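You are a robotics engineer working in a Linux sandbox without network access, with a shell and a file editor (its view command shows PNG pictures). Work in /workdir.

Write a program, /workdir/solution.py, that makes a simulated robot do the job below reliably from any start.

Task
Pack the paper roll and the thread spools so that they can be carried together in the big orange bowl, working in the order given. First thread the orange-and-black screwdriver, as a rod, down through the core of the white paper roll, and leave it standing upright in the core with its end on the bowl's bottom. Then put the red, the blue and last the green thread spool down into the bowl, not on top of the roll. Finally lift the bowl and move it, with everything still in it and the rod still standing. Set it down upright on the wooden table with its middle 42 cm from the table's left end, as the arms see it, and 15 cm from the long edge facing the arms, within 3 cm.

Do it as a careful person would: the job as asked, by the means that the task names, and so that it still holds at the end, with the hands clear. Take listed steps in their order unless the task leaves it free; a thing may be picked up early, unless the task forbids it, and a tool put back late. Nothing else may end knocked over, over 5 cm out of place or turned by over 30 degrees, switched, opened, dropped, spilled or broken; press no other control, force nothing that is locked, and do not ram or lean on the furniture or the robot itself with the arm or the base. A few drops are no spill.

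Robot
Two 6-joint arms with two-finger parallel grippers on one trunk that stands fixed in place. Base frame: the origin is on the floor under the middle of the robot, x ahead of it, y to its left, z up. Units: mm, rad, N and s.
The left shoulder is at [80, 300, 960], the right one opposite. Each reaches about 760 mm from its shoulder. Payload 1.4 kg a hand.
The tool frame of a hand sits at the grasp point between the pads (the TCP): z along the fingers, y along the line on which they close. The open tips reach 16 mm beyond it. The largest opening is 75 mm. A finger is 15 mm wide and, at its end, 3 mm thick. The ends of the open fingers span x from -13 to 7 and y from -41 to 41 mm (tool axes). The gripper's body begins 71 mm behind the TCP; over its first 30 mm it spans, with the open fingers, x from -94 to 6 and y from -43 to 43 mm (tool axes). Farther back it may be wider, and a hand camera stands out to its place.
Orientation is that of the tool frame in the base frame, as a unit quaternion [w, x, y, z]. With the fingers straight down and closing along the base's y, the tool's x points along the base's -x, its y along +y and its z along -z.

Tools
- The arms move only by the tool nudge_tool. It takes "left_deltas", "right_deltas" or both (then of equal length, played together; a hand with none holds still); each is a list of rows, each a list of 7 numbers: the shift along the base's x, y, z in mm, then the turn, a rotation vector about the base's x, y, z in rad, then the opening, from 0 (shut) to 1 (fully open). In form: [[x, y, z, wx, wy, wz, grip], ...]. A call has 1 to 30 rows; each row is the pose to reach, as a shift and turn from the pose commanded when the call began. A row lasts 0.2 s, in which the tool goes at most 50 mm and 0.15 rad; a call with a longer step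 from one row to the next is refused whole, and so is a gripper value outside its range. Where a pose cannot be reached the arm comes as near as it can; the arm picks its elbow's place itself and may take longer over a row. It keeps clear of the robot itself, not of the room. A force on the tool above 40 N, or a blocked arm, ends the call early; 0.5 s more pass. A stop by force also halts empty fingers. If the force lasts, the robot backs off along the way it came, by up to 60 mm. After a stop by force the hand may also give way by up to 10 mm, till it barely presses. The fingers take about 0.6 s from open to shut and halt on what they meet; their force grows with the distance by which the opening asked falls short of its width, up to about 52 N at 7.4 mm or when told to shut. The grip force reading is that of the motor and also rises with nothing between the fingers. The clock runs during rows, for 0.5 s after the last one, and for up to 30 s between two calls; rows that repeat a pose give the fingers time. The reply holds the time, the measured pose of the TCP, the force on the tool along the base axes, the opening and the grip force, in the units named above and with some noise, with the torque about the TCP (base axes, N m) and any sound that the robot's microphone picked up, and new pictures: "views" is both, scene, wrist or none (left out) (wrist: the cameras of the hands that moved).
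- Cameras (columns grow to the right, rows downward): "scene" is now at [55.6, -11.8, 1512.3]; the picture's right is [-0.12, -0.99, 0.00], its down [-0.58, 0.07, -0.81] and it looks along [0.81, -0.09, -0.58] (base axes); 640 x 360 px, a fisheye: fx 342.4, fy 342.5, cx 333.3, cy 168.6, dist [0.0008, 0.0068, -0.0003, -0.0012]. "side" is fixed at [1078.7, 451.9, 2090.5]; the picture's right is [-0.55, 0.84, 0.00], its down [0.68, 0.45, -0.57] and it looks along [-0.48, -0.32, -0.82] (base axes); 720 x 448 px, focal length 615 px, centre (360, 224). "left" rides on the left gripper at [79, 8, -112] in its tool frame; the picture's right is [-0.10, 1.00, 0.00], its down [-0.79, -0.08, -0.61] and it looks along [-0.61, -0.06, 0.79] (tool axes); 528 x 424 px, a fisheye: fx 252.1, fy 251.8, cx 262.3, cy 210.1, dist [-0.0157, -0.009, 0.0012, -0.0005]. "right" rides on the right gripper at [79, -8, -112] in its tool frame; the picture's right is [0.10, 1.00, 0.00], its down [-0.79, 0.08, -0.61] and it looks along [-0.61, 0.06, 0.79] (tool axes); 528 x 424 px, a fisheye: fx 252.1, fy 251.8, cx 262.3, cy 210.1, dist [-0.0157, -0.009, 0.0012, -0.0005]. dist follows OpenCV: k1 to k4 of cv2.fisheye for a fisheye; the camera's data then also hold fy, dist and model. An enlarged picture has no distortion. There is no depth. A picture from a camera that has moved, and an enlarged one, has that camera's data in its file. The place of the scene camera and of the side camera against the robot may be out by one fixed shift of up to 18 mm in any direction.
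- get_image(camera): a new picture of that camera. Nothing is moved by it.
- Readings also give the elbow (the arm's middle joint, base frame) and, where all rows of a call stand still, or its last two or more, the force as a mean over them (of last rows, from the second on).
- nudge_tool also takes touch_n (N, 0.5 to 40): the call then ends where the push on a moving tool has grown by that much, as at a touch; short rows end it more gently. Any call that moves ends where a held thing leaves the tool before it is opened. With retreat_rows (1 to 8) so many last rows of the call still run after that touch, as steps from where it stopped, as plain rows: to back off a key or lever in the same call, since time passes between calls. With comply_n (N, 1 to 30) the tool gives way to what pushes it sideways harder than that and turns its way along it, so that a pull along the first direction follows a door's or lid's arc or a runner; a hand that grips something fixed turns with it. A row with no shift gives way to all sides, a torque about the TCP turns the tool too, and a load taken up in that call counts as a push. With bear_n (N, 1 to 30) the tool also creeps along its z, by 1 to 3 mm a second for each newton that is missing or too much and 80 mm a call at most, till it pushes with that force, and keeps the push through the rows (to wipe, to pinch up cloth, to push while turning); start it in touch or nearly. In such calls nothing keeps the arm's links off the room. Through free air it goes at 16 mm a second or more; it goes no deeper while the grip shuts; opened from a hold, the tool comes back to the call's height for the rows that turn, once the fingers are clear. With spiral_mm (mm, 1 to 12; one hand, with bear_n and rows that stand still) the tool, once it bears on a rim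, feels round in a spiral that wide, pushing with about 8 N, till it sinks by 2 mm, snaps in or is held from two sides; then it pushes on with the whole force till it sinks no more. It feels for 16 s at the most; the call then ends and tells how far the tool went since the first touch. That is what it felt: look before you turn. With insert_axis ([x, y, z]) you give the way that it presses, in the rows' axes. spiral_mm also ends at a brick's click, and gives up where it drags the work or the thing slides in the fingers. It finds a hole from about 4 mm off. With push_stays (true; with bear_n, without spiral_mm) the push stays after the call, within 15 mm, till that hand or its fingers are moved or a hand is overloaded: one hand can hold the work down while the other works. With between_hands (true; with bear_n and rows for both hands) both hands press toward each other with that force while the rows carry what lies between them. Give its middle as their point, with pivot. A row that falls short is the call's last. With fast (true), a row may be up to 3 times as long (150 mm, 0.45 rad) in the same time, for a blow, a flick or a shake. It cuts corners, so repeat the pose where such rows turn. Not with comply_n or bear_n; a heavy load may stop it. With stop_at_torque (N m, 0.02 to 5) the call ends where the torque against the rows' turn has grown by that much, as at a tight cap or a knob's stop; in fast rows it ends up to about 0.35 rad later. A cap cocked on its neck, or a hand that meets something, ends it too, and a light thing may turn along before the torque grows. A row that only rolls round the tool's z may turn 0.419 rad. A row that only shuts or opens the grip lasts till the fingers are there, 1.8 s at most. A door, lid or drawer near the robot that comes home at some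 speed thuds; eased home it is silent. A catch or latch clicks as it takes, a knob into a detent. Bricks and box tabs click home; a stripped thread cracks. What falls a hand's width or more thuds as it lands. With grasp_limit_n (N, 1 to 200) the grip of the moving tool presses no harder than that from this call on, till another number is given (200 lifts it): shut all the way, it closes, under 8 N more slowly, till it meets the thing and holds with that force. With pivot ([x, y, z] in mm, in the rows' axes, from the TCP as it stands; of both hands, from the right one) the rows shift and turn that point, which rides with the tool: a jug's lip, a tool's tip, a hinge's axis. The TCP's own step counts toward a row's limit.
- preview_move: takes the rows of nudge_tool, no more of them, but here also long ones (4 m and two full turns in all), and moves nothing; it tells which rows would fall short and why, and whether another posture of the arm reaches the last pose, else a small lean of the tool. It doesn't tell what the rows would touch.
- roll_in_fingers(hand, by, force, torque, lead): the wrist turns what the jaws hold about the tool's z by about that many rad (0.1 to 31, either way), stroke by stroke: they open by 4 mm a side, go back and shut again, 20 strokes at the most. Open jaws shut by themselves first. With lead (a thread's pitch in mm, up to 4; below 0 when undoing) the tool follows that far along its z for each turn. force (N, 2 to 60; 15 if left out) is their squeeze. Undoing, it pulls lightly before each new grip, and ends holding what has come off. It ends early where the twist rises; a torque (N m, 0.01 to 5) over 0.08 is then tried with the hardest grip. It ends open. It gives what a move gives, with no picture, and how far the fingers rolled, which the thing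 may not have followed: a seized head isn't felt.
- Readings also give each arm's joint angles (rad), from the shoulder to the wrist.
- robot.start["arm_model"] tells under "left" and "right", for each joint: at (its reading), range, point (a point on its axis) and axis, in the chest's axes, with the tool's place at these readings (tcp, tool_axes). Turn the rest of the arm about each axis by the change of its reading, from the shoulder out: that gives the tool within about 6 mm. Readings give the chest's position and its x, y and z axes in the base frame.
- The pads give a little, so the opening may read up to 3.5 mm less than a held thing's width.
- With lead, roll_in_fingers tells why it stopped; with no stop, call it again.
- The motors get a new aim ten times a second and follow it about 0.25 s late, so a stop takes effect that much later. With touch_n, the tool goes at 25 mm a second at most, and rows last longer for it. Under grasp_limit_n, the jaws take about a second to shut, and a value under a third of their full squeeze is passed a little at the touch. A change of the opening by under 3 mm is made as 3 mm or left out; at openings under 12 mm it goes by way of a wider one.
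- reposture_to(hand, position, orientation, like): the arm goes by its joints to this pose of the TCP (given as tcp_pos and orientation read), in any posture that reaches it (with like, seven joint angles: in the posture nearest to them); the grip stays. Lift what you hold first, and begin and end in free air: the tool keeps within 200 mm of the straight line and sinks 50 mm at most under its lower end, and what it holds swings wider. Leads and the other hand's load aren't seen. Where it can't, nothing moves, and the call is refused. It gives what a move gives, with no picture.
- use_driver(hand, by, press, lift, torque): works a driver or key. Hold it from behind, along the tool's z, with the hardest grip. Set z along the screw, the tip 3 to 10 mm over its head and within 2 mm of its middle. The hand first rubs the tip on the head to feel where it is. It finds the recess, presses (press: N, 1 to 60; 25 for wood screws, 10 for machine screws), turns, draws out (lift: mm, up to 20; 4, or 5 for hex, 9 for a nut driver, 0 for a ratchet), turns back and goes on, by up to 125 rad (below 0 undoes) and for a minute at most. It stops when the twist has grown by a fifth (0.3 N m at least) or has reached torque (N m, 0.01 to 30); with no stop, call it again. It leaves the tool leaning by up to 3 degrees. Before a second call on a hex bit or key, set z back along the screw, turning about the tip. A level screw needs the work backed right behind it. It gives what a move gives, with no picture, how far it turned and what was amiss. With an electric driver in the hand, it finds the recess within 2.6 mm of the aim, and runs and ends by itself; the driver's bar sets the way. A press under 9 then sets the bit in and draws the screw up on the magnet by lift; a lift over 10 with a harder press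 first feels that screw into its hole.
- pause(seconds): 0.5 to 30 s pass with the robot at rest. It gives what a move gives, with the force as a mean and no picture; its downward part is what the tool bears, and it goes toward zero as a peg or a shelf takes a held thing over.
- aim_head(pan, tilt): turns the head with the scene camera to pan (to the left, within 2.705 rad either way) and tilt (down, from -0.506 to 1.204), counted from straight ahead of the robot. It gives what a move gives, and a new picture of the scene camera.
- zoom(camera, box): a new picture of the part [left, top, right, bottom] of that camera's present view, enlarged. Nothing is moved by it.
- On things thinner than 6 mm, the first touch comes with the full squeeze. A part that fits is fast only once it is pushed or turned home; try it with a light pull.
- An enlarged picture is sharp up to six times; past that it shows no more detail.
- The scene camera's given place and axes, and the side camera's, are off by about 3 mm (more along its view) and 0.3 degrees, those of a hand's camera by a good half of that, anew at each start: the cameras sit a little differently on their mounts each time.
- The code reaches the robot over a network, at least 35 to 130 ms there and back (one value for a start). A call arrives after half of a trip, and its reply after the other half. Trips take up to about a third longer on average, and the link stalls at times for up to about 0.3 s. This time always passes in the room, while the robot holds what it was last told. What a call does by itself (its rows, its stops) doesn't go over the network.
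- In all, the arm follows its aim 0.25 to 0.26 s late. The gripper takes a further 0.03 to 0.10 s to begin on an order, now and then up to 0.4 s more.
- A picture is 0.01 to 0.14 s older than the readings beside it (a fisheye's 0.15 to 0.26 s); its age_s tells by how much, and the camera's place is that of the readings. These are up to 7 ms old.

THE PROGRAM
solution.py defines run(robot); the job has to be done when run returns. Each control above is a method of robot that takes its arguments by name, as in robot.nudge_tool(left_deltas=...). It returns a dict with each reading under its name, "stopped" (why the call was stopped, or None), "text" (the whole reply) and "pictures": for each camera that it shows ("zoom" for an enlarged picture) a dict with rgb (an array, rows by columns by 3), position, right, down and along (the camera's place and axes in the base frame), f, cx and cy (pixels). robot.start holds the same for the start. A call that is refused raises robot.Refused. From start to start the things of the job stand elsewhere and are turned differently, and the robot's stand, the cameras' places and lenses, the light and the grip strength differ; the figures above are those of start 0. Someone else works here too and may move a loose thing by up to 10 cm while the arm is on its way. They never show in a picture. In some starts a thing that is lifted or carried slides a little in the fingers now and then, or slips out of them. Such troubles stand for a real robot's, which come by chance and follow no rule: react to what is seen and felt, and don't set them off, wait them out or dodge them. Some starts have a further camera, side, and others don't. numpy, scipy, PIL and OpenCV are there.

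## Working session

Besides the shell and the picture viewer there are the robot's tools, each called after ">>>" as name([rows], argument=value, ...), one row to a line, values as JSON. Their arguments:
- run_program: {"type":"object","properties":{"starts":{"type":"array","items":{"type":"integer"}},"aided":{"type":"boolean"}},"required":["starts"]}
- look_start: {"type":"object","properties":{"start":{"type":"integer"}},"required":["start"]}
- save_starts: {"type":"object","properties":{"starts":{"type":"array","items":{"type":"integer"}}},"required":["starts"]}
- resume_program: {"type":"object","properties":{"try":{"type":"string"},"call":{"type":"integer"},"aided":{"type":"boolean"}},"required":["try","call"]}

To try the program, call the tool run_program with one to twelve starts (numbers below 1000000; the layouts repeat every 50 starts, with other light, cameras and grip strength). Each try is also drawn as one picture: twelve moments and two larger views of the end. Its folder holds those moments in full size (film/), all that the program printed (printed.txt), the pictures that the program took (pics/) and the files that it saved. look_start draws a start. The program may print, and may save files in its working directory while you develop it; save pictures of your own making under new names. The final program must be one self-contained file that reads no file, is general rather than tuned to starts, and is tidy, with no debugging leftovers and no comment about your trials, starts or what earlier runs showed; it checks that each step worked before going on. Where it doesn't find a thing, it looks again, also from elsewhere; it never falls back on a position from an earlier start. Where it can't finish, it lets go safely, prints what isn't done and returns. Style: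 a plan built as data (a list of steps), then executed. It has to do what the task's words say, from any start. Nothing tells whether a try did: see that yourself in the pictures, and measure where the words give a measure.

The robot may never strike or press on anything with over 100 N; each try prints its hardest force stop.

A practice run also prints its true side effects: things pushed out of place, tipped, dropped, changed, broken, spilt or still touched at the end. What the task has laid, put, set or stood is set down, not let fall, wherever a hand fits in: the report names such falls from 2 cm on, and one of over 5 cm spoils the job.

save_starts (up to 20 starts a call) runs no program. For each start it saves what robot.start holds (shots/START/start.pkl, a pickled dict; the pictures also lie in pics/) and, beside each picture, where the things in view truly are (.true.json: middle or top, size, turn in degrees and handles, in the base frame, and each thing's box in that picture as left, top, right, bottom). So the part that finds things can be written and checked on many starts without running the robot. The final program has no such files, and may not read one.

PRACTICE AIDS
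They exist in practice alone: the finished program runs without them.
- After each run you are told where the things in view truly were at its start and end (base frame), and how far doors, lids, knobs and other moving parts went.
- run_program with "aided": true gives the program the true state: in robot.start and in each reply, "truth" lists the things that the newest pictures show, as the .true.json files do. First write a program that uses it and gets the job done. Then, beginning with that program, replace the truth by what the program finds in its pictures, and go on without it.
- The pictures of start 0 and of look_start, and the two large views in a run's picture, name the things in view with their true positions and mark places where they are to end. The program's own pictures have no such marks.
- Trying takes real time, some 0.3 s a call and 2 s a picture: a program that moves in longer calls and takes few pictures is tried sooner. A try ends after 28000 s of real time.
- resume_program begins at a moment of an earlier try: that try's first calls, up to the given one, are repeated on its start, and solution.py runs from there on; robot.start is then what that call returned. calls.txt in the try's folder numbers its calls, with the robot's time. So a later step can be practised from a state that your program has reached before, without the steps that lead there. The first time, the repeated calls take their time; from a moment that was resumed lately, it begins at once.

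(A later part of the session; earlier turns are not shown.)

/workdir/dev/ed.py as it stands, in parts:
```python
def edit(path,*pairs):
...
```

```bash
cd /workdir; cat src/a_base.py src/d_scene.py
```

```text
"""Pack the roll and the spools in the bowl, then carry the bowl to its place.

Everything is measured in the frame of the scene camera. Each arm is tied to
that frame by pictures from its own camera, since its readings are off by some
degrees. Lengths are in mm, angles in rad, forces in N.
"""
import copy
import itertools
from dataclasses import dataclass
from functools import partial

import cv2
import numpy as np
from scipy import linalg, ndimage
from scipy.sparse.csgraph import dijkstra
from scipy.spatial.transform import Rotation

# ---------------------------------------------------------------- the job

PLAN = [
    {"do": "survey", "with": {}, "says": "find the table and the bowl"},
    {"do": "thread_rod", "with": {}, "says": "stand the screwdriver in the roll's core"},
    {"do": "pack_spool", "with": {"colour": "red"}, "says": "put the red spool into the bowl"},
    {"do": "pack_spool", "with": {"colour": "blue"}, "says": "put the blue spool into the bowl"},
    {"do": "pack_spool", "with": {"colour": "green"}, "says": "put the green spool into the bowl"},
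    {"do": "carry_bowl", "with": {"from_left_end": 420.0, "from_front_edge": 150.0},
     "says": "carry the bowl to its place"},
]
ATTEMPTS = 6


class Trouble(Exception):
    """A step did not go as it should."""


# ---------------------------------------------------------------- geometry

X, Y, UP = np.eye(3)


def norm(v):
    return np.linalg.norm(v, axis=-1)


def unit(v):
    v = np.asarray(v, float)
    return v / np.maximum(norm(v), 1e-9)[..., None]


def flat(v):
    return np.asarray(v, float) * (1, 1, 0)


def times(amount, vector):
    return np.asarray(amount, float)[..., None] * vector


def heading(angle):
    return times(np.cos(angle), X) + times(np.sin(angle), Y)


def bearing(v):
    return np.arctan2(v[..., 1], v[..., 0])


def wrap(angle):
    return (angle + np.pi) % (2 * np.pi) - np.pi


def ramp(value, low, high):
    return np.clip((value - low) / (high - low), 0, 1)


def turn(axis, angle=1.0):
    """Rotation matrix (or a stack of them) about an axis, or of a rotation vector."""
    vector = times(angle, axis)
    return Rotation.from_rotvec(vector.reshape(-1, 3)).as_matrix().reshape(vector.shape + (3,))


def transposed(matrix):
    return np.swapaxes(matrix, -1, -2)


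def apply(matrix, v):
    return (matrix @ np.asarray(v, float)[..., None])[..., 0]


def axes_along(z, x=(0.83, 0.47, 0.31)):
    """A frame with its z along z and its x as near to x as that allows."""
    z = unit(z)
    y = unit(np.cross(z, x))
    return np.stack(np.broadcast_arrays(np.cross(y, z), y, z), -1)


def combinations(*ranges):
    """One array for each range, together running through all their combinations."""
    return np.array(list(itertools.product(*ranges)), float).T


def all_round(count):
    return np.arange(count) * 2 * np.pi / count


class Pose:
    """A frame or a stack of frames; a @ b is b, given within a, as seen from outside a."""

    def __init__(self, position, axes=np.eye(3)):
        stack = np.broadcast_shapes(np.shape(position)[:-1], np.shape(axes)[:-2])
        self.position = np.broadcast_to(np.asarray(position, float), stack + (3,))
        self.axes = np.broadcast_to(axes, stack + (3, 3))

    def __matmul__(self, other):
        return Pose(self.position + apply(self.axes, other.position), self.axes @ other.axes)

    def __add__(self, shift):
        return Pose(self.position + shift, self.axes)

    def __getitem__(self, index):
        return Pose(self.position[index], self.axes[index])

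    @property
    def inverse(self):
        return Pose(-apply(transposed(self.axes), self.position), transposed(self.axes))

    @property
    def axis(self):
        return self.axes[..., 2]

    @property
    def lean(self):
        return np.arccos(np.minimum(abs(self.axis[..., 2]), 1))

    def at(self, distance):
        return self.position + times(distance, self.axis)

    def carry(self, points):
        return self.position[..., None, :] + points @ transposed(self.axes)

    def local(self, points):
        return (points - self.position) @ self.axes

    def nudged(self, change):
        """Shifted and turned by six numbers along the outer axes."""
        return Pose(self.position + change[..., :3], turn(change[..., 3:]) @ self.axes)

    def change_to(self, other):
        turned = Rotation.from_matrix(other.axes @ transposed(self.axes)).as_rotvec()
        return np.concatenate([other.position - self.position, turned], -1)


def solid(profile, count=48):
    """Points on a body of revolution about z, given as (height, radius) rows."""
    ring = heading(all_round(count))
    return np.concatenate([radius * ring + height * UP for height, radius in profile])


class Shape:
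    """The room that a body of revolution takes, from the corners of its half section."""
    PIXEL, BORDER = 0.5, 80.0

    def __init__(self, section):
        section = np.asarray(section, float)
        self.origin = np.array([section[:, 0].min() - self.BORDER, 0])
        corners = np.rint((section - self.origin) / self.PIXEL).astype(np.int32)
        mask = np.zeros(corners.max(0) + int(self.BORDER / self.PIXEL), np.uint8)
        inside = cv2.fillPoly(mask, [corners[:, ::-1].copy()], 1) > 0
        self.field = self.PIXEL * (ndimage.distance_transform_edt(~inside)
                                   - ndimage.distance_transform_edt(inside))
        self.skin = solid(section[section[:, 1] > 0], 8)

    def distance(self, points):
        section = np.stack([points[..., 2], norm(points[..., :2])], -1)
        wanted = (section - self.origin) / self.PIXEL + 0.5
        within = np.clip(wanted, 0, np.array(self.field.shape) - 1)
        rows, columns = np.moveaxis(within.astype(int), -1, 0)
        return self.field[rows, columns] + self.PIXEL * norm(wanted - within)


# ---------------------------------------------------------------- the things

TABLE_ABOUT = 900.0     # where the search for the table's top begins
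TABLE_THICK = 40.0

# The bowl and the roll as (height, radius); heights count from the bowl's foot.
BOWL_OUTSIDE = np.array([
    (0, 51.5), (5, 64.5), (12, 72), (17, 78), (22, 83.5), (28, 88.7), (35, 93.4), (42, 96.1),
    (50, 98.1), (70, 101.8), (96, 107.2), (98, 110), (100, 110), (101, 109)])
BOWL_INSIDE = np.array([
    (101, 105), (96, 103.2), (70, 97.8), (50, 94), (42, 91.8), (35, 88.5), (28, 83),
    (20, 75), (12, 65), (7, 52)])
BOWL_FLOOR, RIM_HEIGHT, RIM_RADIUS = 7.0, 101.0, 110.0
ROLL_TOP, ROLL_RADIUS, CORE_RADIUS = 105.0, 53.0, 19.5
CORE_DEPTH = ROLL_TOP - BOWL_FLOOR

# The screwdriver as (distance toward its butt, radius), from where the fingers take it.
ROD_TIP, ROD_END = -153.0, 51.0
ROD_BIT = np.array([(ROD_TIP, 1.0), (-149, 2.5), (-138, 2.5)])
ROD_SHAFT = np.array([(distance, 2.5) for distance in np.linspace(-138, -52, 7)])
ROD_KNOB = np.array([(-52, 7), (-50, 11.5), (-45, 13.3), (-35, 12.4), (-26, 13.2)])
ROD_GRIP = np.array([(-26, 13.4), (-13, 15.6), (5, 16.6), (20, 16.6), (34, 16.5)])
ROD_BUTT = np.array([(40, 16.6), (45, 15), (49, 10), (ROD_END, 4)])
ROD_REST = 15.5         # height of the handle's middle when it lies on the table
ROD_DROOP = 0.05        # it then slopes down to its tip

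SPOOL_HALF, SPOOL_BODY_HALF = 22.0, 18.0
SPOOL_RADIUS, SPOOL_BODY_RADIUS = 15.0, 12.6
# Where a spool's middle comes to rest between the roll and the bowl's wall.
GAP_RADIUS, GAP_STANDING, GAP_LYING = 68.0, 52.0, 38.0
# The threads' log(red / green) and log(blue / green), less those of the table.
THREADS = {"red": (0.70, 0.10), "blue": (-0.25, 0.52), "green": (-0.40, -0.02)}

SPOOL = Shape([(-SPOOL_HALF, 0), (-SPOOL_HALF, SPOOL_RADIUS), (0, SPOOL_RADIUS),
               (SPOOL_HALF, SPOOL_RADIUS), (SPOOL_HALF, 0)])
SHAPES = {
    "bowl": Shape([(0, 0), *BOWL_OUTSIDE, *BOWL_INSIDE, (BOWL_FLOOR, 0)]),
    "roll": Shape([(BOWL_FLOOR, CORE_RADIUS), (BOWL_FLOOR, ROLL_RADIUS),
                   (ROLL_TOP, ROLL_RADIUS), (ROLL_TOP, CORE_RADIUS)]),
    "screwdriver": Shape([(ROD_TIP, 0), *ROD_BIT, *ROD_SHAFT, *ROD_KNOB, *ROD_GRIP, *ROD_BUTT,
                          (ROD_END, 0)]),
    **dict.fromkeys(THREADS, SPOOL),
}


# ---------------------------------------------------------------- where the arms can go

ROOMY = 22.0            # clearance kept on free moves
FLOOR = 35.0            # and so much more over the table, where things may have been moved
TABLE_MARGIN = 20.0     # the table counts as this much larger
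PACKED_DOUBT = 4.0      # and so does a spool down in the bowl
CLUTTER_HEIGHT = 220.0  # other things may stand behind those of the job, up to this height


def between(start, stop, count):
    return start + times(np.linspace(0, 1, count), stop - start)


class Scene:
    """What is known of the table, the things and the arms."""

    def __init__(self, arms):
        self.arms = arms
        self.table = None
        self.bowl = None
        self.loose = {}         # poses of things on the table
        self.packed = {"roll": Pose(np.zeros(3))}   # and of those in the bowl, within its frame
        self.clutter_from = 0.0
        self.tried = []         # grasps that came to nothing
        self.random = np.random.default_rng(0)

    @property
    def things(self):
        return {"bowl": self.bowl, **self.loose,
                **{name: self.bowl @ pose for name, pose in self.packed.items()}}

    @property
    def bowl_edges(self):
        return filled_bowl_edges(self.packed["roll"].position)

    def push_back_clutter(self):
        farthest = max(pose.carry(SHAPES[name].skin)[:, 0].max() for name, pose in self.things.items())
        self.clutter_from = max(self.clutter_from, farthest + 35)

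    def distance(self, points, ignore=(), floor=0.0):
        """How far points are from the things, from what may stand behind them and from the table."""
        height = points[..., 2] - self.table.height
        gaps = [np.maximum(self.clutter_from - points[..., 0], height - CLUTTER_HEIGHT)]
        if "table" not in ignore:
            gaps.append(np.maximum(height - floor, -self.table.inset(points) - TABLE_MARGIN))
        for name, pose in self.things.items():
            if name not in ignore:
                doubt = PACKED_DOUBT if name in THREADS and name in self.packed else 0.0
                gaps.append(SHAPES[name].distance(pose.local(points)) - doubt)
        return np.min(gaps, 0)

    def clearance(self, arm, joints, opening=None, ignore=(), laden=False, floor=0.0):
        """The least gap round the arm at each of these joints; laden counts in what it holds."""
        hand = hand_spheres(arm.opening if opening is None else opening)
        if laden and arm.load:
            skin = arm.hold.carry(SHAPES[arm.load].skin)
            hand = np.r_[hand, np.c_[skin, np.zeros(len(skin))]]
        centres, radii = arm.spheres(joints, hand)
        gaps = self.distance(centres, ignore, floor)
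        for other in self.arms:
            if other is not arm and other.name not in ignore:
                for centre, radius in zip(*other.spheres(other.joints, ROUGH_HAND)):
                    gaps = np.minimum(gaps, norm(centres - centre) - radius - 15)
        return (gaps - radii).min(-1)

    def ease(self, arm, poses, least_gap, ample_gap, **how):
        """A cost for each pose: none with room and reach to spare, infinite where they lack."""
        joints = arm.joints_for(poses)
        spare = leeway(joints)
        gaps = np.full(spare.shape, -np.inf)
        reached = np.flatnonzero(spare > 0.04)
        for chunk in np.array_split(reached, len(reached) // 500 + 1):
            if len(chunk):
                gaps.flat[chunk] = self.clearance(arm, joints.reshape(-1, 6)[chunk], **how)
        cost = (1 - ramp(spare, 0.04, 0.25)) ** 2 + 2 * (1 - ramp(gaps, least_gap, ample_gap)) ** 2
        return np.where(gaps > least_gap, cost, np.inf)

    def route(self, arm, goal):
        """Joints to pass on a short way to the goal that keeps clear, with the load over the table."""
        def room(joints):
            gaps = self.clearance(arm, joints, laden=True, floor=FLOOR)
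            if arm.load:
                gaps = np.minimum(gaps, self.table.inset((arm.model(joints)[0] @ arm.hold).position))
            return gaps

        ends = np.array([arm.joints, goal])
        end_poses, end_room = arm.model(ends)[0], room(ends)

        def free(joints):
            away = norm(arm.model(joints)[0].position[:, None] - end_poses.position)
            return room(joints) > np.minimum(ROOMY, (end_room - 2 + 0.1 * away).min(1))

        for scatter in (0.0, 0.2, 0.35, 0.6):
            nodes = ends
            if scatter:
                raised = end_poses + combinations((0, -50, -120), (0,), (30, 70, 130, 200)).T[:, None]
                tries = np.r_[arm.joints_for(raised).reshape(-1, 6),
                              between(*ends, 250) + self.random.normal(0, scatter, (250, 6))]
                tries = tries[leeway(tries) > 0.08]
                nodes = np.r_[ends, tries[free(tries)]]
            corners = arm.spheres(nodes, ROUGH_HAND)[0]
            lengths = (norm(corners[:, None] - corners).max(-1) + 80 * norm(nodes[:, None] - nodes))
            costs, checked = lengths + 30, set()
            for _ in range(300):
                before = dijkstra(costs, indices=1, return_predecessors=True)[1]
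                if before[0] < 0:
                    break
                chain = [0]
                while chain[-1] != 1:
                    chain.append(before[chain[-1]])
                for a, b in set(zip(chain, chain[1:])) - checked:
                    if not free(between(nodes[a], nodes[b], int(lengths[a, b] / 15) + 3)).all():
                        costs[a, b] = costs[b, a] = np.inf
                        break
                    checked.add((a, b))
                else:
                    return nodes[chain]
        raise Trouble(f"the {arm.name} arm has no clear way")

    def viewpoints(self, arm, target, distances, gap):
        """Joints at which the hand's camera looks at the target from one of these distances."""
        direction, tilt, roll, distance = combinations(
            np.linspace(-0.9, 0.9, 7), np.linspace(0.1, 1.3, 7), np.linspace(-1.6, 1.6, 9), distances)
        axes = hand_axes(bearing(target - arm.base) + direction, tilt) @ turn(UP, roll)
        poses = Pose(target - apply(axes, times(distance, CLEAR_SIGHT) + CAMERA_AT), axes)
        joints = arm.joints_for(poses)
        good = np.isfinite(self.ease(arm, poses, gap, gap + 1, laden=True))
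        return joints[good & (leeway(joints) > 0.15) & (poses.position[:, 0] > 300)]


# ---------------------------------------------------------------- how to take and put things

HOVER = 60.0
TIP_GAP = 2.5           # between the fingers' ends and the table
SPOOL_PAD = np.array([-1.5, 0.0, 6.0])  # a spool held so near the fingers' ends goes deepest
GRASP_TILTS = np.arange(-0.7, 1.1, 0.1)
# Ways to take the screwdriver, the best first: where along it, with what opening, and
# by how much the fingers turn it as they shut.
ROD_TAKINGS = [(0, 56, 0), (0, 45, 0), (-38, 42, 0), (-80, 24, 0), (-120, 24, 0), (0, 72, 0.5), (0, 72, -0.5)]
RIM_OPENING = 36.0
SPOOL_HOVER = 150.0     # height of a spool's middle before it goes down into the bowl
GAP_MIDDLE = 79.0       # between the roll and the bowl's rim
RELEASE_PLAY = 8.0      # how far the fingers open to let a spool go
THREADING_DEPTHS = np.array([-35.0, -12.0, 12.0, 45.0, 75.0, CORE_DEPTH - 6, CORE_DEPTH + 5])


def cheapest(costs, lack="there is no way to do it"):
    if not np.isfinite(costs).any():
        raise Trouble(lack)
    return np.unravel_index(np.argmin(costs), np.shape(costs))


def backed_off(arm, poses, shift, pivot=np.zeros(3)):
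    """The poses shifted, with the fingers tipped outward as far as the arm's reach then asks for."""
    moved = (poses + shift) @ Pose(pivot)
    across = unit(np.cross(moved.position - arm.base, UP))
    least = np.clip(arm.joints_for(poses)[..., 2] - 1e-3, JOINT_LOW[2] + 0.02, JOINT_LOW[2] + 0.12)
    tipped = np.zeros(moved.position.shape[:-1])
    for _ in range(14):
        result = Pose(moved.position, turn(across, tipped) @ moved.axes) @ Pose(-pivot)
        straight = arm.joints_for(result)[..., 2] < least
        if not straight.any():
            break
        tipped = tipped + 0.03 * straight
    return result


def way_down(arm, pose, gaps):
    """Stages on the way to a pose, along the fingers' faces."""
    return backed_off(arm, pose, times(gaps, way_out(pose)))


@dataclass
class Taking:
    arm: Arm
    pose: Pose
    opening: float
    laying: Pose = None     # where the tool is to lay the thing down again, for a better hold


def grasps(scene, arm, name, poses, opening):
    """The poses, held back from the table as far as need be, and a cost for taking a thing so."""
    hand = hand_spheres(opening)
    lowest = poses.position[..., 2] + (poses.axes[..., 2, :] @ hand[:, :3].T - hand[:, 3]).min(-1)
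    held_back = np.maximum(scene.table.height + TIP_GAP - lowest, 0)
    poses = poses + times(held_back, way_out(poses))
    costs = (held_back / 6) ** 2 + abs(poses.axes[..., 2, 1])
    for tried in scene.tried:
        unlike = norm(poses.position - tried.position) / 20 + norm(norm(poses.axes - tried.axes)) / 0.3
        costs += 1.5 * np.exp(-unlike ** 2)
    camera = poses.position + apply(poses.axes, CAMERA_AT)
    costs[(held_back > 9) | (camera[..., 2] < scene.table.height + 33)] = np.inf
    open_to = np.isfinite(costs)
    costs[open_to] += scene.ease(arm, poses[open_to], 3, 18, opening=opening, ignore=("table", name))
    for gap in (HOVER, HOVER / 2):
        open_to = np.isfinite(costs)
        above = way_down(arm, poses[open_to], gap)
        costs[open_to] += np.where(leeway(arm.joints_for(above)) > 0.04, 0, np.inf)
    return poses, costs


def poses_round(target, pad, direction, slope, ways, sides):
    """The tool with its pad at a target (or at each of many), by (way round, tilt, side).

    The angles count from a line through the target that has that direction and slope.
    """
    line = Pose(target, turn(UP, direction) @ turn(Y, -slope))
    line = Pose(line.position[..., None, None, None, :], line.axes[..., None, None, None, :, :])
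    axes = hand_axes(np.reshape(ways, (-1, 1, 1)), GRASP_TILTS[:, None], sides)
    return line @ Pose(-apply(axes, pad), axes)


def poses_on_rod(rod, station, sides):
    slope = np.arctan2(rod.axis[..., 2], norm(rod.axis[..., :2]))
    return poses_round(rod.at(station), PAD, bearing(rod.axis), slope, all_round(2), sides)


def spool_taking(scene, colour):
    """How to take a spool: near its top, and by its ends if it lies."""
    spool = scene.loose[colour]
    for arm in sorted(scene.arms, key=lambda a: norm(a.base - spool.position) - 200 * a.side):
        placing_tilt = np.interp(norm(scene.bowl.position - arm.base), (560, 660), (0.6, 0.8))
        if spool.lean < 0.5:
            ways = bearing(spool.position - arm.base) + np.linspace(-1.5, 1.5, 21)
            choices = [(19, ways, 56.0), (19, ways, 42.0)]
        else:
            ways = bearing(spool.axis) + all_round(2)
            choices = [(11, ways + np.pi / 2, 64.0), (2, ways, 56.0), (2, ways, 42.0)]
        for above, ways, opening in choices:
            sides = np.linspace(-0.4, 0.4, 9) if spool.lean > 0.5 else np.zeros(1)
            poses = poses_round(spool.position + above * UP, SPOOL_PAD, 0.0, 0.0, ways, sides)
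            poses, costs = grasps(scene, arm, colour, poses, opening)
            if np.isfinite(costs).any():
                return Taking(arm, poses[cheapest(costs + abs(GRASP_TILTS - placing_tilt)[:, None])], opening)
    raise Trouble(f"the {colour} spool can't be taken where it is")


def threading_poses(scene, hold, direction, lean, depth):
    """The tool's pose that has the screwdriver's tip so deep in the core."""
    level = axes_along(hold.axis, UP).T
    axes = turn(UP, direction) @ turn(Y, lean) @ level
    mouth = scene.things["roll"].at(ROLL_TOP)
    return Pose(mouth + times(-ROD_TIP - depth, axes @ hold.axis) - axes @ hold.position, axes)


def threading(scene, arm, hold):
    """The best way of the hand down to the core's bottom, as (direction, leans), and its cost."""
    direction, first, last = combinations(
        bearing(scene.bowl.position - arm.base) + np.linspace(-0.9, 0.9, 13),
        np.linspace(-0.3, 0.06, 7), (-0.12, -0.06, 0.0, 0.06))
    leans = first[:, None] + times(last - first, ramp(THREADING_DEPTHS, -35, CORE_DEPTH))
    poses = threading_poses(scene, hold, direction[:, None], leans, THREADING_DEPTHS)
    spare = leeway(arm.joints_for(poses)).min(1)
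    costs = np.where(spare > 0.04, (1 - ramp(spare, 0.04, 0.25)) ** 2, np.inf)
    costs += 2 * abs(first) + 3 * (0.06 - last)
    costs += scene.ease(arm, poses[:, -1], 8, 25, opening=FULL_OPENING)
    best = costs.argmin()
    return (direction[best], leans[best]), costs[best]


def laying_places(scene, arm):
    """Free places for the screwdriver, in which it lies about crosswise to the arm."""
    inset, aside, direction = combinations(
        np.arange(40.0, 170.0, 25), np.arange(-210.0, 220.0, 35),
        np.add.outer((-np.pi / 2, np.pi / 2), (-0.4, 0, 0.4)).ravel())
    places = arm.base + times(aside, Y)
    places += times(inset - (places - scene.table.corner) @ scene.table.inward, X)
    laid = lying_rod(places, bearing(places - arm.base) + direction, scene.table.height)
    gaps = scene.distance(laid.carry(SHAPES["screwdriver"].skin), ("table", "screwdriver")).min(1)
    return laid[(gaps > 30) & (scene.table.inset(laid.at(ROD_TIP)) > 5)]


def rod_grasps(scene, arm, rod, sides, station=0, opening=56):
    return grasps(scene, arm, "screwdriver", poses_on_rod(rod, station, sides), opening)


def rod_taking(scene):
    """How to take the screwdriver: to thread it, or else to lay it down so that this can be done."""
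    lying, all_sides, few_sides = scene.loose["screwdriver"], all_round(62), np.linspace(-0.3, 0.3, 7)
    for arm in sorted(scene.arms, key=lambda a: norm(a.base - lying.position)):
        onward = np.full((2, len(GRASP_TILTS), 1), np.inf)
        for tilt in np.flatnonzero(GRASP_TILTS < 0):
            onward[0, tilt] = threading(scene, arm, poses_on_rod(lying, 0, 0)[0, tilt, 0].inverse @ lying)[1]
        poses, costs = rod_grasps(scene, arm, lying, all_sides)
        if (costs + onward).min() < 2.0:
            return Taking(arm, poses[cheapest(costs + onward)], 56)

        laid = laying_places(scene, arm)
        again = (rod_grasps(scene, arm, laid, few_sides)[1] + onward).min((1, 2, 3))
        again += norm(laid.position - lying.position) / 300 - ramp(scene.table.inset(laid.position), 40, 70)
        best = np.argsort(again)[:40]
        laid, again = laid[best], again[best] + 1
        for station, opening, skew in ROD_TAKINGS:
            rod = Pose(lying.position, turn(UP, skew) @ lying.axes)
            if skew and scene.distance(rod.carry(SHAPES["screwdriver"].skin), ("table", "screwdriver")).min() < 3:
                continue
            poses, costs = rod_grasps(scene, arm, rod, all_sides, station, opening)
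            costs[~pinches_freely(rod, station)] = np.inf
            laid_poses, laid_costs = rod_grasps(scene, arm, laid, few_sides, station, opening)
            total = again[:, None, None] + 0.5 * (laid_costs.min(-1) + costs.min(-1))
            if not station and (costs + onward).min() < total.min() + 1.0:
                return Taking(arm, poses[cheapest(costs + onward)], opening)
            if np.isfinite(total).any():
                place, way, tilt = cheapest(total)
                return Taking(arm, poses[way, tilt, costs[way, tilt].argmin()], opening,
                              laid_poses[place, way, tilt, laid_costs[place, way, tilt].argmin()])
    raise Trouble("the screwdriver can't be taken where it lies")


def pinches_freely(rod, station):
    """By (way round, tilt): whether the fingers shut on that part, and not on a thicker one."""
    shape = SHAPES["screwdriver"]
    hand = hand_spheres(-2 * shape.distance(station * UP))
    points = rod.local(poses_on_rod(rod, station, 0.0).carry(hand[:, :3]))
    return (shape.distance(points) - hand[:, 3]).min((-1, -2)) > -3.5


def pinched(hold):
    """A thing's pose in the tool's frame once the fingers have centred it and lined it up."""
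    by_its_ends = abs(hold.axis[1]) > 0.8
    return Pose(hold.position * (1, 0, 1), axes_along(hold.axis * (Y if by_its_ends else X + UP)))


def way_into_gap(scene, arm, placing):
    """Stages from above down to a placing, which keep to the gap's middle as long as they can."""
    placing = Pose(placing.position[..., None, :], placing.axes[..., None, :, :])
    spool = (placing @ arm.hold).position - scene.bowl.position
    rises = (SPOOL_HOVER - spool[..., 2]) * (1, 0.7, 0.45, 0.25, 0.1, 0, 0)
    outward = np.minimum(GAP_MIDDLE - norm(spool[..., :2]), 0.3 * rises)
    return backed_off(arm, placing, times(rises, UP) + times(outward, unit(flat(spool))), arm.hold.position)


def spool_placing(scene, arm):
    """The stages of the hand's way that gets its spool lowest in the gap round the roll.

    The spots nearest to the arm are filled first, so that no spool has to go between two others.
    """
    aside, slant, tilt, radius = combinations(
        np.linspace(-1.7, 1.7, 35), (-0.4, -0.2, 0.0, 0.2, 0.4), np.arange(0.45, 1.05, 0.04),
        (69.5, 71.0, 73.0, 76.0))
    around, hold = bearing(arm.base - scene.bowl.position) + aside, arm.hold
    axes = hand_axes(around + np.pi + slant, tilt)
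    poses = Pose(scene.bowl.position + times(radius, heading(around)) - apply(axes, hold.position), axes)
    skin, hand = hold.carry(SPOOL.skin), hand_spheres(arm.width + RELEASE_PLAY + 1.5)
    heights, hand_gaps = np.full((2, len(aside)), np.inf)
    sinking = np.flatnonzero(leeway(arm.joints_for(poses + 65 * UP)) > 0.04)
    for height in np.arange(96, GAP_STANDING - 16, -2):
        lowered = poses[sinking] + height * UP
        gaps = (scene.distance(lowered.carry(hand[:, :3])) - hand[:, 3]).min(-1)
        fits = (gaps > 2) & (scene.distance(lowered.carry(skin)).min(-1) > 1)
        sinking = sinking[fits]
        heights[sinking], hand_gaps[sinking] = height, gaps[fits]
    costs = heights - 0.5 * np.minimum(hand_gaps, 5) + 5 * abs(aside)
    costs += 0.04 * norm(flat(poses.position - arm.pose.position))
    best = np.argsort(costs)[:min(400, np.isfinite(costs).sum())]
    ways, costs = way_into_gap(scene, arm, poses[best] + times(heights[best], UP)), costs[best]
    costs += 3 * scene.ease(arm, ways[:, :3], 3, 7, opening=arm.width + 1.5).max(1)
    costs += 3 * scene.ease(arm, ways[:, 3:], 0.5, 1, opening=arm.width + 1.5).max(1)
    return ways[cheapest(costs, "the hand finds no room in the bowl")]


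def rim_grasps(scene, shift):
    """For both hands, poses on opposite sides of the rim that they can also reach after the shift."""
    around, tilt = np.meshgrid(np.pi / 2 + np.linspace(-0.9, 0.9, 19), np.arange(0.2, 1.3, 0.05),
                               indexing="ij")
    options = []
    for arm in scene.arms:
        side = around if arm.side > 0 else around - np.pi
        axes = hand_axes(around - np.pi / 2, tilt, -0.14 * arm.side)
        depth = np.interp(tilt, (0.8, 1.25), (17, 7))
        middle = PAD - times(depth / np.cos(tilt - 0.39), unit((0.38, 0, 0.92)))
        poses = Pose(106 * heading(side) + RIM_HEIGHT * UP - apply(axes, middle), axes)
        start = scene.bowl @ poses
        costs = scene.ease(arm, start, 2, 9, opening=RIM_OPENING, ignore=("left", "right"))
        for moved in (way_down(arm, start, HOVER), start + 35 * UP,
                      start + shift, start + shift + 35 * UP):
            spare = leeway(arm.joints_for(moved))
            costs += np.where(spare > 0.04, (1 - ramp(spare, 0.04, 0.25)) ** 2, np.inf)
        options.append((poses, costs + 0.5 * tilt))
    best, = cheapest(sum(costs.min(1) for _, costs in options), "the hands can't reach the bowl's rim")
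    return [poses[best, costs[best].argmin()] for poses, costs in options]
```

```bash
cd /workdir; cat src/c_arm.py; cat dev/t30.py dev/mc.py; cat dev/hook.py
```

```text
# ---------------------------------------------------------------- the arms

# The six joints used here are: azimuth, shoulder, elbow, pitch, yaw and roll.
JOINT_LOW = np.array([-1.6, -1.4, 0.50, -1.536, -1.536, -1.92])
JOINT_HIGH = np.array([1.6, 2.0, 2.9, 1.536, 1.536, 1.92])
SHOULDER_OUT, UPPER_ARM, WRIST_LINK = 20.0, 264.0, 74.0
FOREARM = np.array([245.0, 0.0, 60.0])
TOOL_OFFSET = np.array([44.0, 0.0, 166.3])
DOWNWARD = np.diag([-1.0, 1.0, -1.0])
CAMERA_AT = np.array([79.0, 0.0, -112.0])
CLEAR_SIGHT = np.array([-0.25, 0.0, 0.97])    # from the camera, past the fingers
FULL_OPENING = 75.0
PAD = np.array([-4.0, 0.0, 3.0])              # the middle of the fingers' ends

# A finger as (z, lowest x, thickness) in the tool's frame; its other side is at x = 6.
FINGER = np.array([(-68, -96, 30), (-52, -96, 28), (-45, -72, 24), (-33, -55, 18), (-23, -45, 13),
                   (-13, -34, 9), (0, -22, 6), (8, -14, 4.5), (16, -6, 3)])
FINGER_SKIN = np.array([
    (x, y, z) for z in np.r_[16:-30:-5, -36:-69:-8]
    for low, thick in [[np.interp(z, FINGER[:, 0], FINGER[:, k]) for k in (1, 2)]]
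    for x in np.linspace(low, 6, 2 + int(-low / 22)) for y in (0, thick)])
# The rest of the hand as spheres (x, y, z, radius), and the whole of it roughly.
HAND = np.array(
    [(x, y, -79, 10) for x in np.linspace(-82, -4, 5) for y in np.linspace(-40, 40, 5)]
    + [(-44, 0, z, 30) for z in (-112, -130, -148)] + [(-81, 0, -95, 15), (-44, 0, -166, 40)]
    + [(x, 0, -113, 8) for x in range(-10, 70, 13)] + [(79, 0, -113, 25)], float)
ROUGH_HAND = np.array([(-8, 0, -15, 45), (-44, 0, -75, 68), (-44, 0, -150, 45),
                       (30, 0, -113, 25), (79, 0, -113, 25)], float)

# What may be wrong with an arm's readings: lasting errors of its joints, errors of its
# joints that go with the posture, its base's place, and its camera's seat.
LASTING, PASSING, BASE, SEAT = slice(0, 6), slice(6, 12), slice(12, 15), slice(15, 21)
ERROR_SPREAD = np.r_[np.radians([1.5, 1.5, 1.5, 3, 3, 4.5]), np.radians([0.3, 0.3, 0.3, 0.5, 0.5, 0.5]),
                     [9, 9, 7], [1.2, 1.2, 1.5], np.radians([0.2, 0.2, 0.2])]

# Friction holds a joint until its aim leads it by about this much.
SLACK = np.radians([0.18, 0.42, 0.26, 0.26, 0.25, 0.28])


def forward(base, joints):
    """The tool's pose, and spheres round the forearm and the wrist."""
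    azimuth, shoulder, elbow, pitch, yaw, roll = np.moveaxis(joints, -1, 0)
    plane = turn(UP, azimuth)
    elbow_at = base + apply(plane, SHOULDER_OUT * X + apply(turn(Y, shoulder), UPPER_ARM * UP))
    pitch_at = elbow_at + apply(plane @ turn(Y, shoulder + elbow - np.pi / 2), FOREARM)
    link = plane @ turn(Y, shoulder + elbow + pitch - np.pi)
    wrist_at = pitch_at - WRIST_LINK * link[..., 2]
    axes = link @ turn(X, yaw) @ turn(UP, roll) @ DOWNWARD
    centres = [elbow_at + share * (pitch_at - elbow_at) for share in (0, 0.25, 0.5, 0.75, 1)]
    centres = np.stack(centres + [wrist_at + 50 * link[..., 0]], -2)
    return Pose(wrist_at + apply(axes, TOOL_OFFSET), axes), centres


def inverse(base, pose):
    """The joints for a pose of the tool; beyond reach the elbow comes out straight."""
    wrist = pose.position - apply(pose.axes, TOOL_OFFSET) - base
    azimuth = bearing(wrist)
    rest = turn(UP, -azimuth) @ pose.axes @ DOWNWARD
    yaw = np.arcsin(np.clip(-rest[..., 1, 2], -1, 1))
    tilt = np.arctan2(rest[..., 0, 2], rest[..., 2, 2])
    roll = np.arctan2(rest[..., 1, 0], rest[..., 1, 1])
    out = norm(wrist[..., :2]) + WRIST_LINK * np.sin(tilt) - SHOULDER_OUT
    up = wrist[..., 2] + WRIST_LINK * np.cos(tilt)
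    lower = norm(FOREARM)
    bend = np.arccos(np.clip((out ** 2 + up ** 2 - UPPER_ARM ** 2 - lower ** 2)
                             / (2 * UPPER_ARM * lower), -1, 1))
    shoulder = np.arctan2(out, up) - np.arctan2(lower * np.sin(bend), UPPER_ARM + lower * np.cos(bend))
    elbow = bend + np.arctan2(FOREARM[2], FOREARM[0])
    return np.stack([azimuth, shoulder, elbow, tilt + np.pi - shoulder - elbow, yaw, roll], -1)


def leeway(joints):
    """How far the joints are from their limits."""
    return np.minimum(joints - JOINT_LOW, JOINT_HIGH - joints).min(-1)


def hand_axes(direction, tilt, side=0.0):
    """The fingers tilted from the vertical toward a direction, and then sideways."""
    return turn(UP, direction) @ turn(X, side) @ turn(Y, -tilt) @ DOWNWARD


def way_out(pose):
    """The most upward way that runs along the fingers' faces."""
    across = pose.axes[..., 1]
    return unit(UP - times(across[..., 2], across))


def hand_spheres(opening):
    finger = FINGER_SKIN + 0.5 * opening * Y
    skin = np.concatenate([finger, finger * (1, -1, 1)])
    return np.r_[np.c_[skin, np.zeros(len(skin))], HAND]


class Arm:
    """One arm: its readings, what is known of their errors, and what it holds."""

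    def __init__(self, name, start):
        self.name = name
        self.side = 1 if name == "left" else -1
        self.base = np.array([60.0, 300.0 * self.side, 960.0])
        self.parking = np.array([0.9 * self.side, 0, 1.5, 1.3, 0, 0])
        self.read(start)
        self.lens = View(start["pictures"][name])
        self.seat = self.read_pose.inverse @ self.lens.camera
        self.forget_errors()
        self.command = self.read_pose
        self.lead = np.zeros(6)
        self.opening = FULL_OPENING
        self.load = None        # the name of the thing in the fingers
        self.hold = None        # its pose in the tool's frame
        self.grasp = None       # the tool's pose when it took it

    def forget_errors(self):
        self.error, self.covariance = np.zeros(21), np.diag(ERROR_SPREAD ** 2)
        self.sighted_at = self.joints

    def read(self, reply):
        if f"{self.name}_tcp_pos" in reply:
            w, x, y, z = reply[f"{self.name}_orientation"]
            axes = Rotation.from_quat([x, y, z, w]).as_matrix()
            self.read_pose = Pose(reply[f"{self.name}_tcp_pos"], axes)
            self.joints = inverse(self.base, self.read_pose)
            self.width = reply[f"{self.name}_grip_width"]

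    @property
    def pose(self):
        return self.model(self.joints)[0]

    @property
    def lag(self):
        """How far the tool is held up above where it was sent."""
        return self.read_pose.position[2] - self.command.position[2]

    @property
    def holds(self):
        """Whether the fingers are still kept apart by the load."""
        return self.width > 1.2

    def model(self, joints, error=None):
        error = self.error if error is None else error
        return forward(self.base + error[BASE], joints + error[LASTING] + error[PASSING])

    def joints_for(self, pose):
        return inverse(self.base + self.error[BASE], pose) - self.error[LASTING] - self.error[PASSING]

    def spheres(self, joints, hand):
        """Centres and radii of the arm's spheres, with those given for the hand."""
        pose, links = self.model(joints)
        return (np.concatenate([pose.carry(hand[:, :3]), links], -2),
                np.r_[hand[:, 3], np.full(links.shape[-2], 45.0)])

    def parts(self):
        """The arm as convex clouds of points."""
        centres, radii = self.spheres(self.joints, hand_spheres(self.width))
        balls = centres[:, None] + times(radii[:, None] + 2, unit(combinations(*[(-1, 0, 1)] * 3).T))
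        fingers = 2 * len(FINGER_SKIN)
        return [*balls[:fingers].reshape(2, -1, 3), *balls[fingers:]]

    def aims(self, rows):
        """The poses to ask for, row by row, so that friction and load leave the arm at these joints."""
        before, leads = self.lead, []
        for step in np.diff(rows, axis=0, prepend=[self.joints]):
            self.lead = np.clip(self.lead + 3 * step, -SLACK, SLACK)
            leads.append(self.lead - before)
        return forward(self.base, rows + leads)[0].nudged(self.read_pose.change_to(self.command))

    def true_view(self, view):
        """A picture of this arm's camera, just taken, as from where that camera truly is."""
        seat = self.read_pose.inverse @ view.camera
        return view.taken_from(self.pose @ seat.nudged(self.error[SEAT]))

    def sight(self, view, thing, edges, covariance, reach, least):
        """Learn from a picture of a thing where the arm and the thing are; None if it isn't there."""
        seat = self.pose.inverse @ view.camera

        def model(x):
            camera = self.model(self.joints, x)[0] @ seat.nudged(x[SEAT] - self.error[SEAT])
            return view.taken_from(camera), thing.nudged(x[21:])

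        kept = np.ones(21)
        kept[PASSING] = np.exp(-norm(self.joints - self.sighted_at))
        prior = self.covariance * np.outer(kept, kept) + np.diag((1 - kept ** 2) * ERROR_SPREAD ** 2)
        x, posterior, support = fit_edges(model, edges, np.r_[kept * self.error, np.zeros(6)],
                                          linalg.block_diag(prior, covariance), reach)
        if support < least:
            return None
        self.error, self.covariance, self.sighted_at = x[:21], posterior[:21, :21], self.joints
        return thing.nudged(x[21:])


import sys; __name__='x'; exec(open('dev/tp.py').read())
for s,c,yaw in((30,(572,-233),-152),(33,(376,-339),-57)):
    sc=world(s,np.random.default_rng(1)); d=np.radians(yaw)+np.pi
    p=sc.loose['screwdriver']=lying_rod(np.r_[c,0]+51*heading(d),d,900.); t0=time.time(); t=rod_taking(sc)
    print(s,p.position,t.arm.name,t.opening,p.local(t.pose.position),tilts(t.pose),t.laying and t.laying.position,time.time()-t0)
# Monte Carlo of planning for things moved or dropped
import sys; _a=sys.argv; sys.argv=sys.argv[:1]; __name__='x'; exec(open('dev/tp.py').read()); sys.argv=_a
mode,seed,n=sys.argv[1],int(sys.argv[2]),int(sys.argv[3]); rng=np.random.default_rng(seed); ok=0
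for k in range(n):
    s=int(rng.integers(40))
    try: sc=world(s,rng)
    except KeyError: continue
    name='screwdriver' if 'rod' in mode else ['red','blue','green'][rng.integers(3)]
    p0=sc.loose.pop(name)
    if name!='screwdriver': sc.loose.pop('screwdriver')
    while True:
        p=p0+rng.uniform(50,100 if 'move' in mode else 200)*heading(rng.uniform(0,7))
        if mode=='droprod': p=lying_rod(p.position,rng.uniform(0,7),900.)
        if mode=='dropspool': p=Pose(flat(p.position)+915*UP,axes_along(heading(rng.uniform(0,7))))
        pts=p.carry(SHAPES[name].skin); cf=sc.clutter_from; sc.clutter_from=2000; d=sc.distance(pts,('table',)).min(); sc.clutter_from=cf
        if d>(10 if 'move' in mode else 1) and sc.table.inset(p.position)>10 and pts[:,0].max()<sc.bowl.position[0]+150: break
    sc.loose[name]=p; sc.push_back_clutter(); t0=time.time()
    rel=p.position-sc.bowl.position; tag=f"{s} {name[:3]} at {p.position[:2].round()} r{norm(rel[:2]):.0f} az{np.degrees(bearing(rel)):.0f} ax{np.degrees(bearing(p.axis)):.0f}"
    try:
        t=rod_taking(sc) if name=='screwdriver' else spool_taking(sc,name); arm=t.arm; hold=pinched(t.pose.inverse@p); st=(p.local(t.pose.position))[2]
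        info=f"{arm.name} op{t.opening:.0f} st{st:.0f} {tilts(t.pose)} {'lay' if t.laying else ''}"
        arm.opening=t.opening; j=arm.joints_for(way_down(arm,t.pose,HOVER)); sc.route(arm,j)
        g=min(sc.clearance(arm,arm.joints_for(way_down(arm,t.pose,[60.,45,30,16])),ignore=('table',name)))
        arm.load,arm.hold=name,hold; sc.loose.pop(name); arm.opening=0; arm.joints=arm.joints_for(backed_off(arm,t.pose,HOVER*UP))
        if t.laying: sc.route(arm,arm.joints_for(backed_off(arm,t.laying,HOVER*UP)))
        if name!='screwdriver':
            arm.width=44 if t.opening==64 else 28.5; w=spool_placing(sc,arm); sc.route(arm,arm.joints_for(w[0])); sp=sc.bowl.inverse@w[-1]@hold; info+=f" h{sp.position[2]:.0f} lean{sp.lean:.1f}"
        ok+=1
        if t.opening!=56 or g<3 or arm.name!=('right' if name=='screwdriver' else 'left') or mode=='dropspool': print('   ',tag,info,f'gap{g:.0f} {time.time()-t0:.0f}s',flush=True)
    except Trouble as e: print('FAIL',tag,e,flush=True)
print(mode,ok,n)


# ================= development hook (not part of the final program)
import pickle as _pk, sys as _sys, traceback as _tb, io as _io
np.set_printoptions(precision=1, suppress=True, linewidth=200)
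_LOG = []; _TRACE = []
def _note(*a):
    _TRACE.append(f"[{len(_LOG)-1}] " + " ".join(str(x) for x in a))
def _pack(r):
    r = dict(r)
    if r.get("pictures"):
        r["pictures"] = {k: {**p, "rgb": cv2.imencode(".png", p["rgb"])[1]} for k, p in r["pictures"].items()}
    return r
class _Rec:
    def __init__(s, robot):
        s.robot = robot; s.start = robot.start; s.Refused = robot.Refused; _LOG.append(("start", {}, _pack(robot.start)))
    def __getattr__(s, name):
        def f(**kw):
            who = ">".join(fr.name for fr in _tb.extract_stack()[:-2] if fr.name in Job.__dict__ or fr.name in Rig.__dict__)
            who = who.replace(">send", "").replace("perform>", "").replace(">straight>play", "").replace(">through>play", "").replace(">picture", "").replace(">lower>close_in", ">lower")
            try: r = getattr(s.robot, name)(**kw)
            except s.Refused as e:
                _LOG.append((name, kw, {"refused": str(e)})); _note(who, name, "REFUSED", e); raise
            _LOG.append((name, kw, _pack(r)))
            ex = ""
            for h in ("left", "right"):
                if h + "_deltas" in kw:
                    ex += f" {h[0]}:{len(kw[h+'_deltas'])} p{np.array(r[h+'_tcp_pos'])} F{np.array(r[h+'_wrist_force'])} w{r[h+'_grip_width']}"
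            if name == "nudge_tool" and _GOAL: ex += " miss " + " ".join(str(a.model(inverse(a.base, Pose(r[a.name+'_tcp_pos'], Rotation.from_quat(np.roll(r[a.name+'_orientation'],-1)).as_matrix())))[0].position - t.position) for a, t in _GOAL.items())
            _note(who, name if name != "nudge_tool" else "", kw.get("camera", ""), ex, r.get("stopped") or "", [l for l in r["text"].split("\n") if "reach" in l or "sound" in l or "heard" in l] or "")
            return r
        return f
_GOAL = {}
_st = Rig.straight
def _straight(self, targets, *a, **k):
    _GOAL.update(targets)
    try: return _st(self, targets, *a, **k)
    finally: _GOAL.clear()
Rig.straight = _straight
_fe = fit_edges
_FITS = []
def fit_edges(model, edges, mean, covariance, reach, *a, **k):
    x, c, su = _fe(model, edges, mean, covariance, reach, *a, **k)
    v0, p0 = model(mean); v1, p1 = model(x)
    d = (v1.camera.inverse @ p1).position - (v0.camera.inverse @ p0).position
    if _KEEP: _FITS.append((len(_LOG) - 1, edges, v0, p0, v1, p1, su))
    if _sys._getframe(2).f_code.co_name not in ("fit_spool",):
        _note("   fit", edges.__name__, f"{su:.2f}", "moved", v0.camera.axes @ d, "at", p1.position)
    return x, c, su
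_KEEP = False
_print = print
def print(*a):
    _note("PRINT", *a); _print(f"[{len(_LOG)-1}]", *a)
_run = run
def run(robot):
    try: _run(_Rec(robot))
    finally:
        if not _KEEP:
            _pk.dump(_LOG, open("log.pkl", "wb")); open("trace.txt", "w").write("\n".join(_TRACE) + "\n")
```

```bash
cd /workdir; cat dev/ed.py dev/build.sh; sed -n 1,40p dev/tp.py; python3 - <<'E'
import sys; sys.path.insert(0,'dev')
from ed import edit
edit('d_scene', """        best = np.argsort(again)[:40]
        laid, again = laid[best], again[best] + 1
""", """        laid, again = laid[np.isfinite(again)], again[np.isfinite(again)] + 1
""")
E
dev/build.sh; OMP_NUM_THREADS=1 timeout 300 python3 dev/t30.py
```

```text
def edit(path,*pairs):
    s=open('/workdir/src/'+path+'.py').read()
    for old,new in zip(pairs[::2],pairs[1::2]):
        if isinstance(old,tuple):
            a=s.index(old[0]); b=s.index(old[1],a) if old[1] else len(s); s=s[:a]+new+s[b:]
        else:
            assert s.count(old)==1,(s.count(old),old); s=s.replace(old,new)
    open('/workdir/src/'+path+'.py','w').write(s)
#!/bin/bash
cd /workdir; cat src/a_base.py src/b_vision.py src/c_arm.py src/d_scene.py src/e_job.py > solution.py
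[ "$1" = final ] || cat dev/hook.py >> solution.py
python3 -c "import ast;ast.parse(open('solution.py').read())"; wc -l solution.py
import sys,pickle,json,glob,time
exec(''.join(open(f'src/{f}.py').read() for f in ('a_base','b_vision','c_arm','d_scene')))
np.set_printoptions(precision=2,suppress=True,linewidth=190)
def world(s,rng=None):
    st=pickle.load(open(f'shots/{s}/start.pkl','rb'))
    T={t['name']:t for f in glob.glob(f'shots/{s}/pics/*.true.json') for t in json.load(open(f))['things']}
    arms=[Arm(h,st) for h in('left','right')]
    for a in arms:
        a.joints=a.parking.copy()
        if rng: a.error[LASTING]=rng.uniform(-1,1,6)*np.radians([1.6,1.5,1.5,3,3,6])
    sc=Scene(arms); e=T['table edge']['top']; sc.table=Table(np.array([e[0]-125,e[1]+950,900.]),X,-Y)
    sc.bowl=Pose(flat(T['plastic bowl']['centre'])+900*UP); sc.packed={'roll':Pose(np.zeros(3))}
    t=T['cross screwdriver']; d=np.radians(t['yaw'])+np.pi
    sc.loose={'screwdriver':lying_rod(np.array(t['centre'])+56*heading(d),d,900.)}
    for c in THREADS: sc.loose[c]=Pose(T[c+' thread spool']['centre'])
    sc.push_back_clutter()
    return sc
def tilts(p): return np.degrees([np.arccos(-p.axis[2]),np.arcsin(p.axes[2,1])]).round()
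if __name__=='__main__':
  for s in map(int,sys.argv[1:]):
    t0=time.time(); sc=world(s,np.random.default_rng(s)); L,R=sc.arms; print(s,end=' ')
    try:
        for k in range(3):
            g,lay=rod_handling(sc,R); hold=g.inverse@sc.loose['screwdriver']; print(tilts(g),end=' ')
            if lay is None: break
            r=lay@hold; sc.loose['screwdriver']=lying_rod(r.position,bearing(r.axis),900.); print('->',r.position[:2].round(),np.degrees(bearing(r.axis)).round(),end=' ')
        (d,leans),c=threading(sc,R,hold); print('thread',round(d,2),leans[[0,-1]],round(c,2),end=' ')
        del sc.loose['screwdriver']; ax=unit(UP+0.17*heading(d)); sc.packed['screwdriver']=Pose(7*UP+160*ax,axes_along(ax))
    except Trouble as e: print('TROUBLE',e,end=' ')
    print(round(time.time()-t0,1),end='\n    ')
    for c in THREADS:
        try:
            p,co=grasps(sc,L,c,sc.loose[c],56); co=co+abs(GRASP_TILTS-0.6)[:,None]; i=cheapest(co,'no grasp'); L.load=c; L.hold=p[i].inverse@sc.loose.pop(c)
            L.width=28.5; b=sc.bowl.inverse@spool_placing(sc,L)[-1]; sp=b@L.hold; print(c[0],tilts(p[i])[0],round(co[i],1),'>',tilts(b)[0],'az',np.degrees(bearing(sp.position)).round(),'sl',np.degrees(wrap(bearing(b.axis)-bearing(-sp.position))).round(),'r',norm(sp.position[:2]).round(),'h',sp.position[2].round(),end=' | ')
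            L.load=None; sc.packed[c]=Pose(68*unit(flat(sp.position))+51*UP)
        except Trouble as e: print('TROUBLE',c,e,end=' ')
    try:
        goal=sc.table.corner+141*X-420*Y; gs=rim_grasps(sc,goal-sc.bowl.position); print('rim',np.degrees(bearing(gs[0].position)).round(),[tilts(g)[0] for g in gs],end=' ')
    except Trouble as e: print('TROUBLE',e,end=' ')
    print(round(time.time()-t0,1))
1994 solution.py
30 [ 617.03 -209.06  915.5 ] right 24 [  8.42   0.86 -84.55] [43.  6.] [ 460.85 -410.31  918.3 ] 12.423720121383667
33 [ 348.22 -296.23  915.5 ] right 56 [ 4.73 -0.   -1.61] [32.  0.] None 0.73960280418396
```

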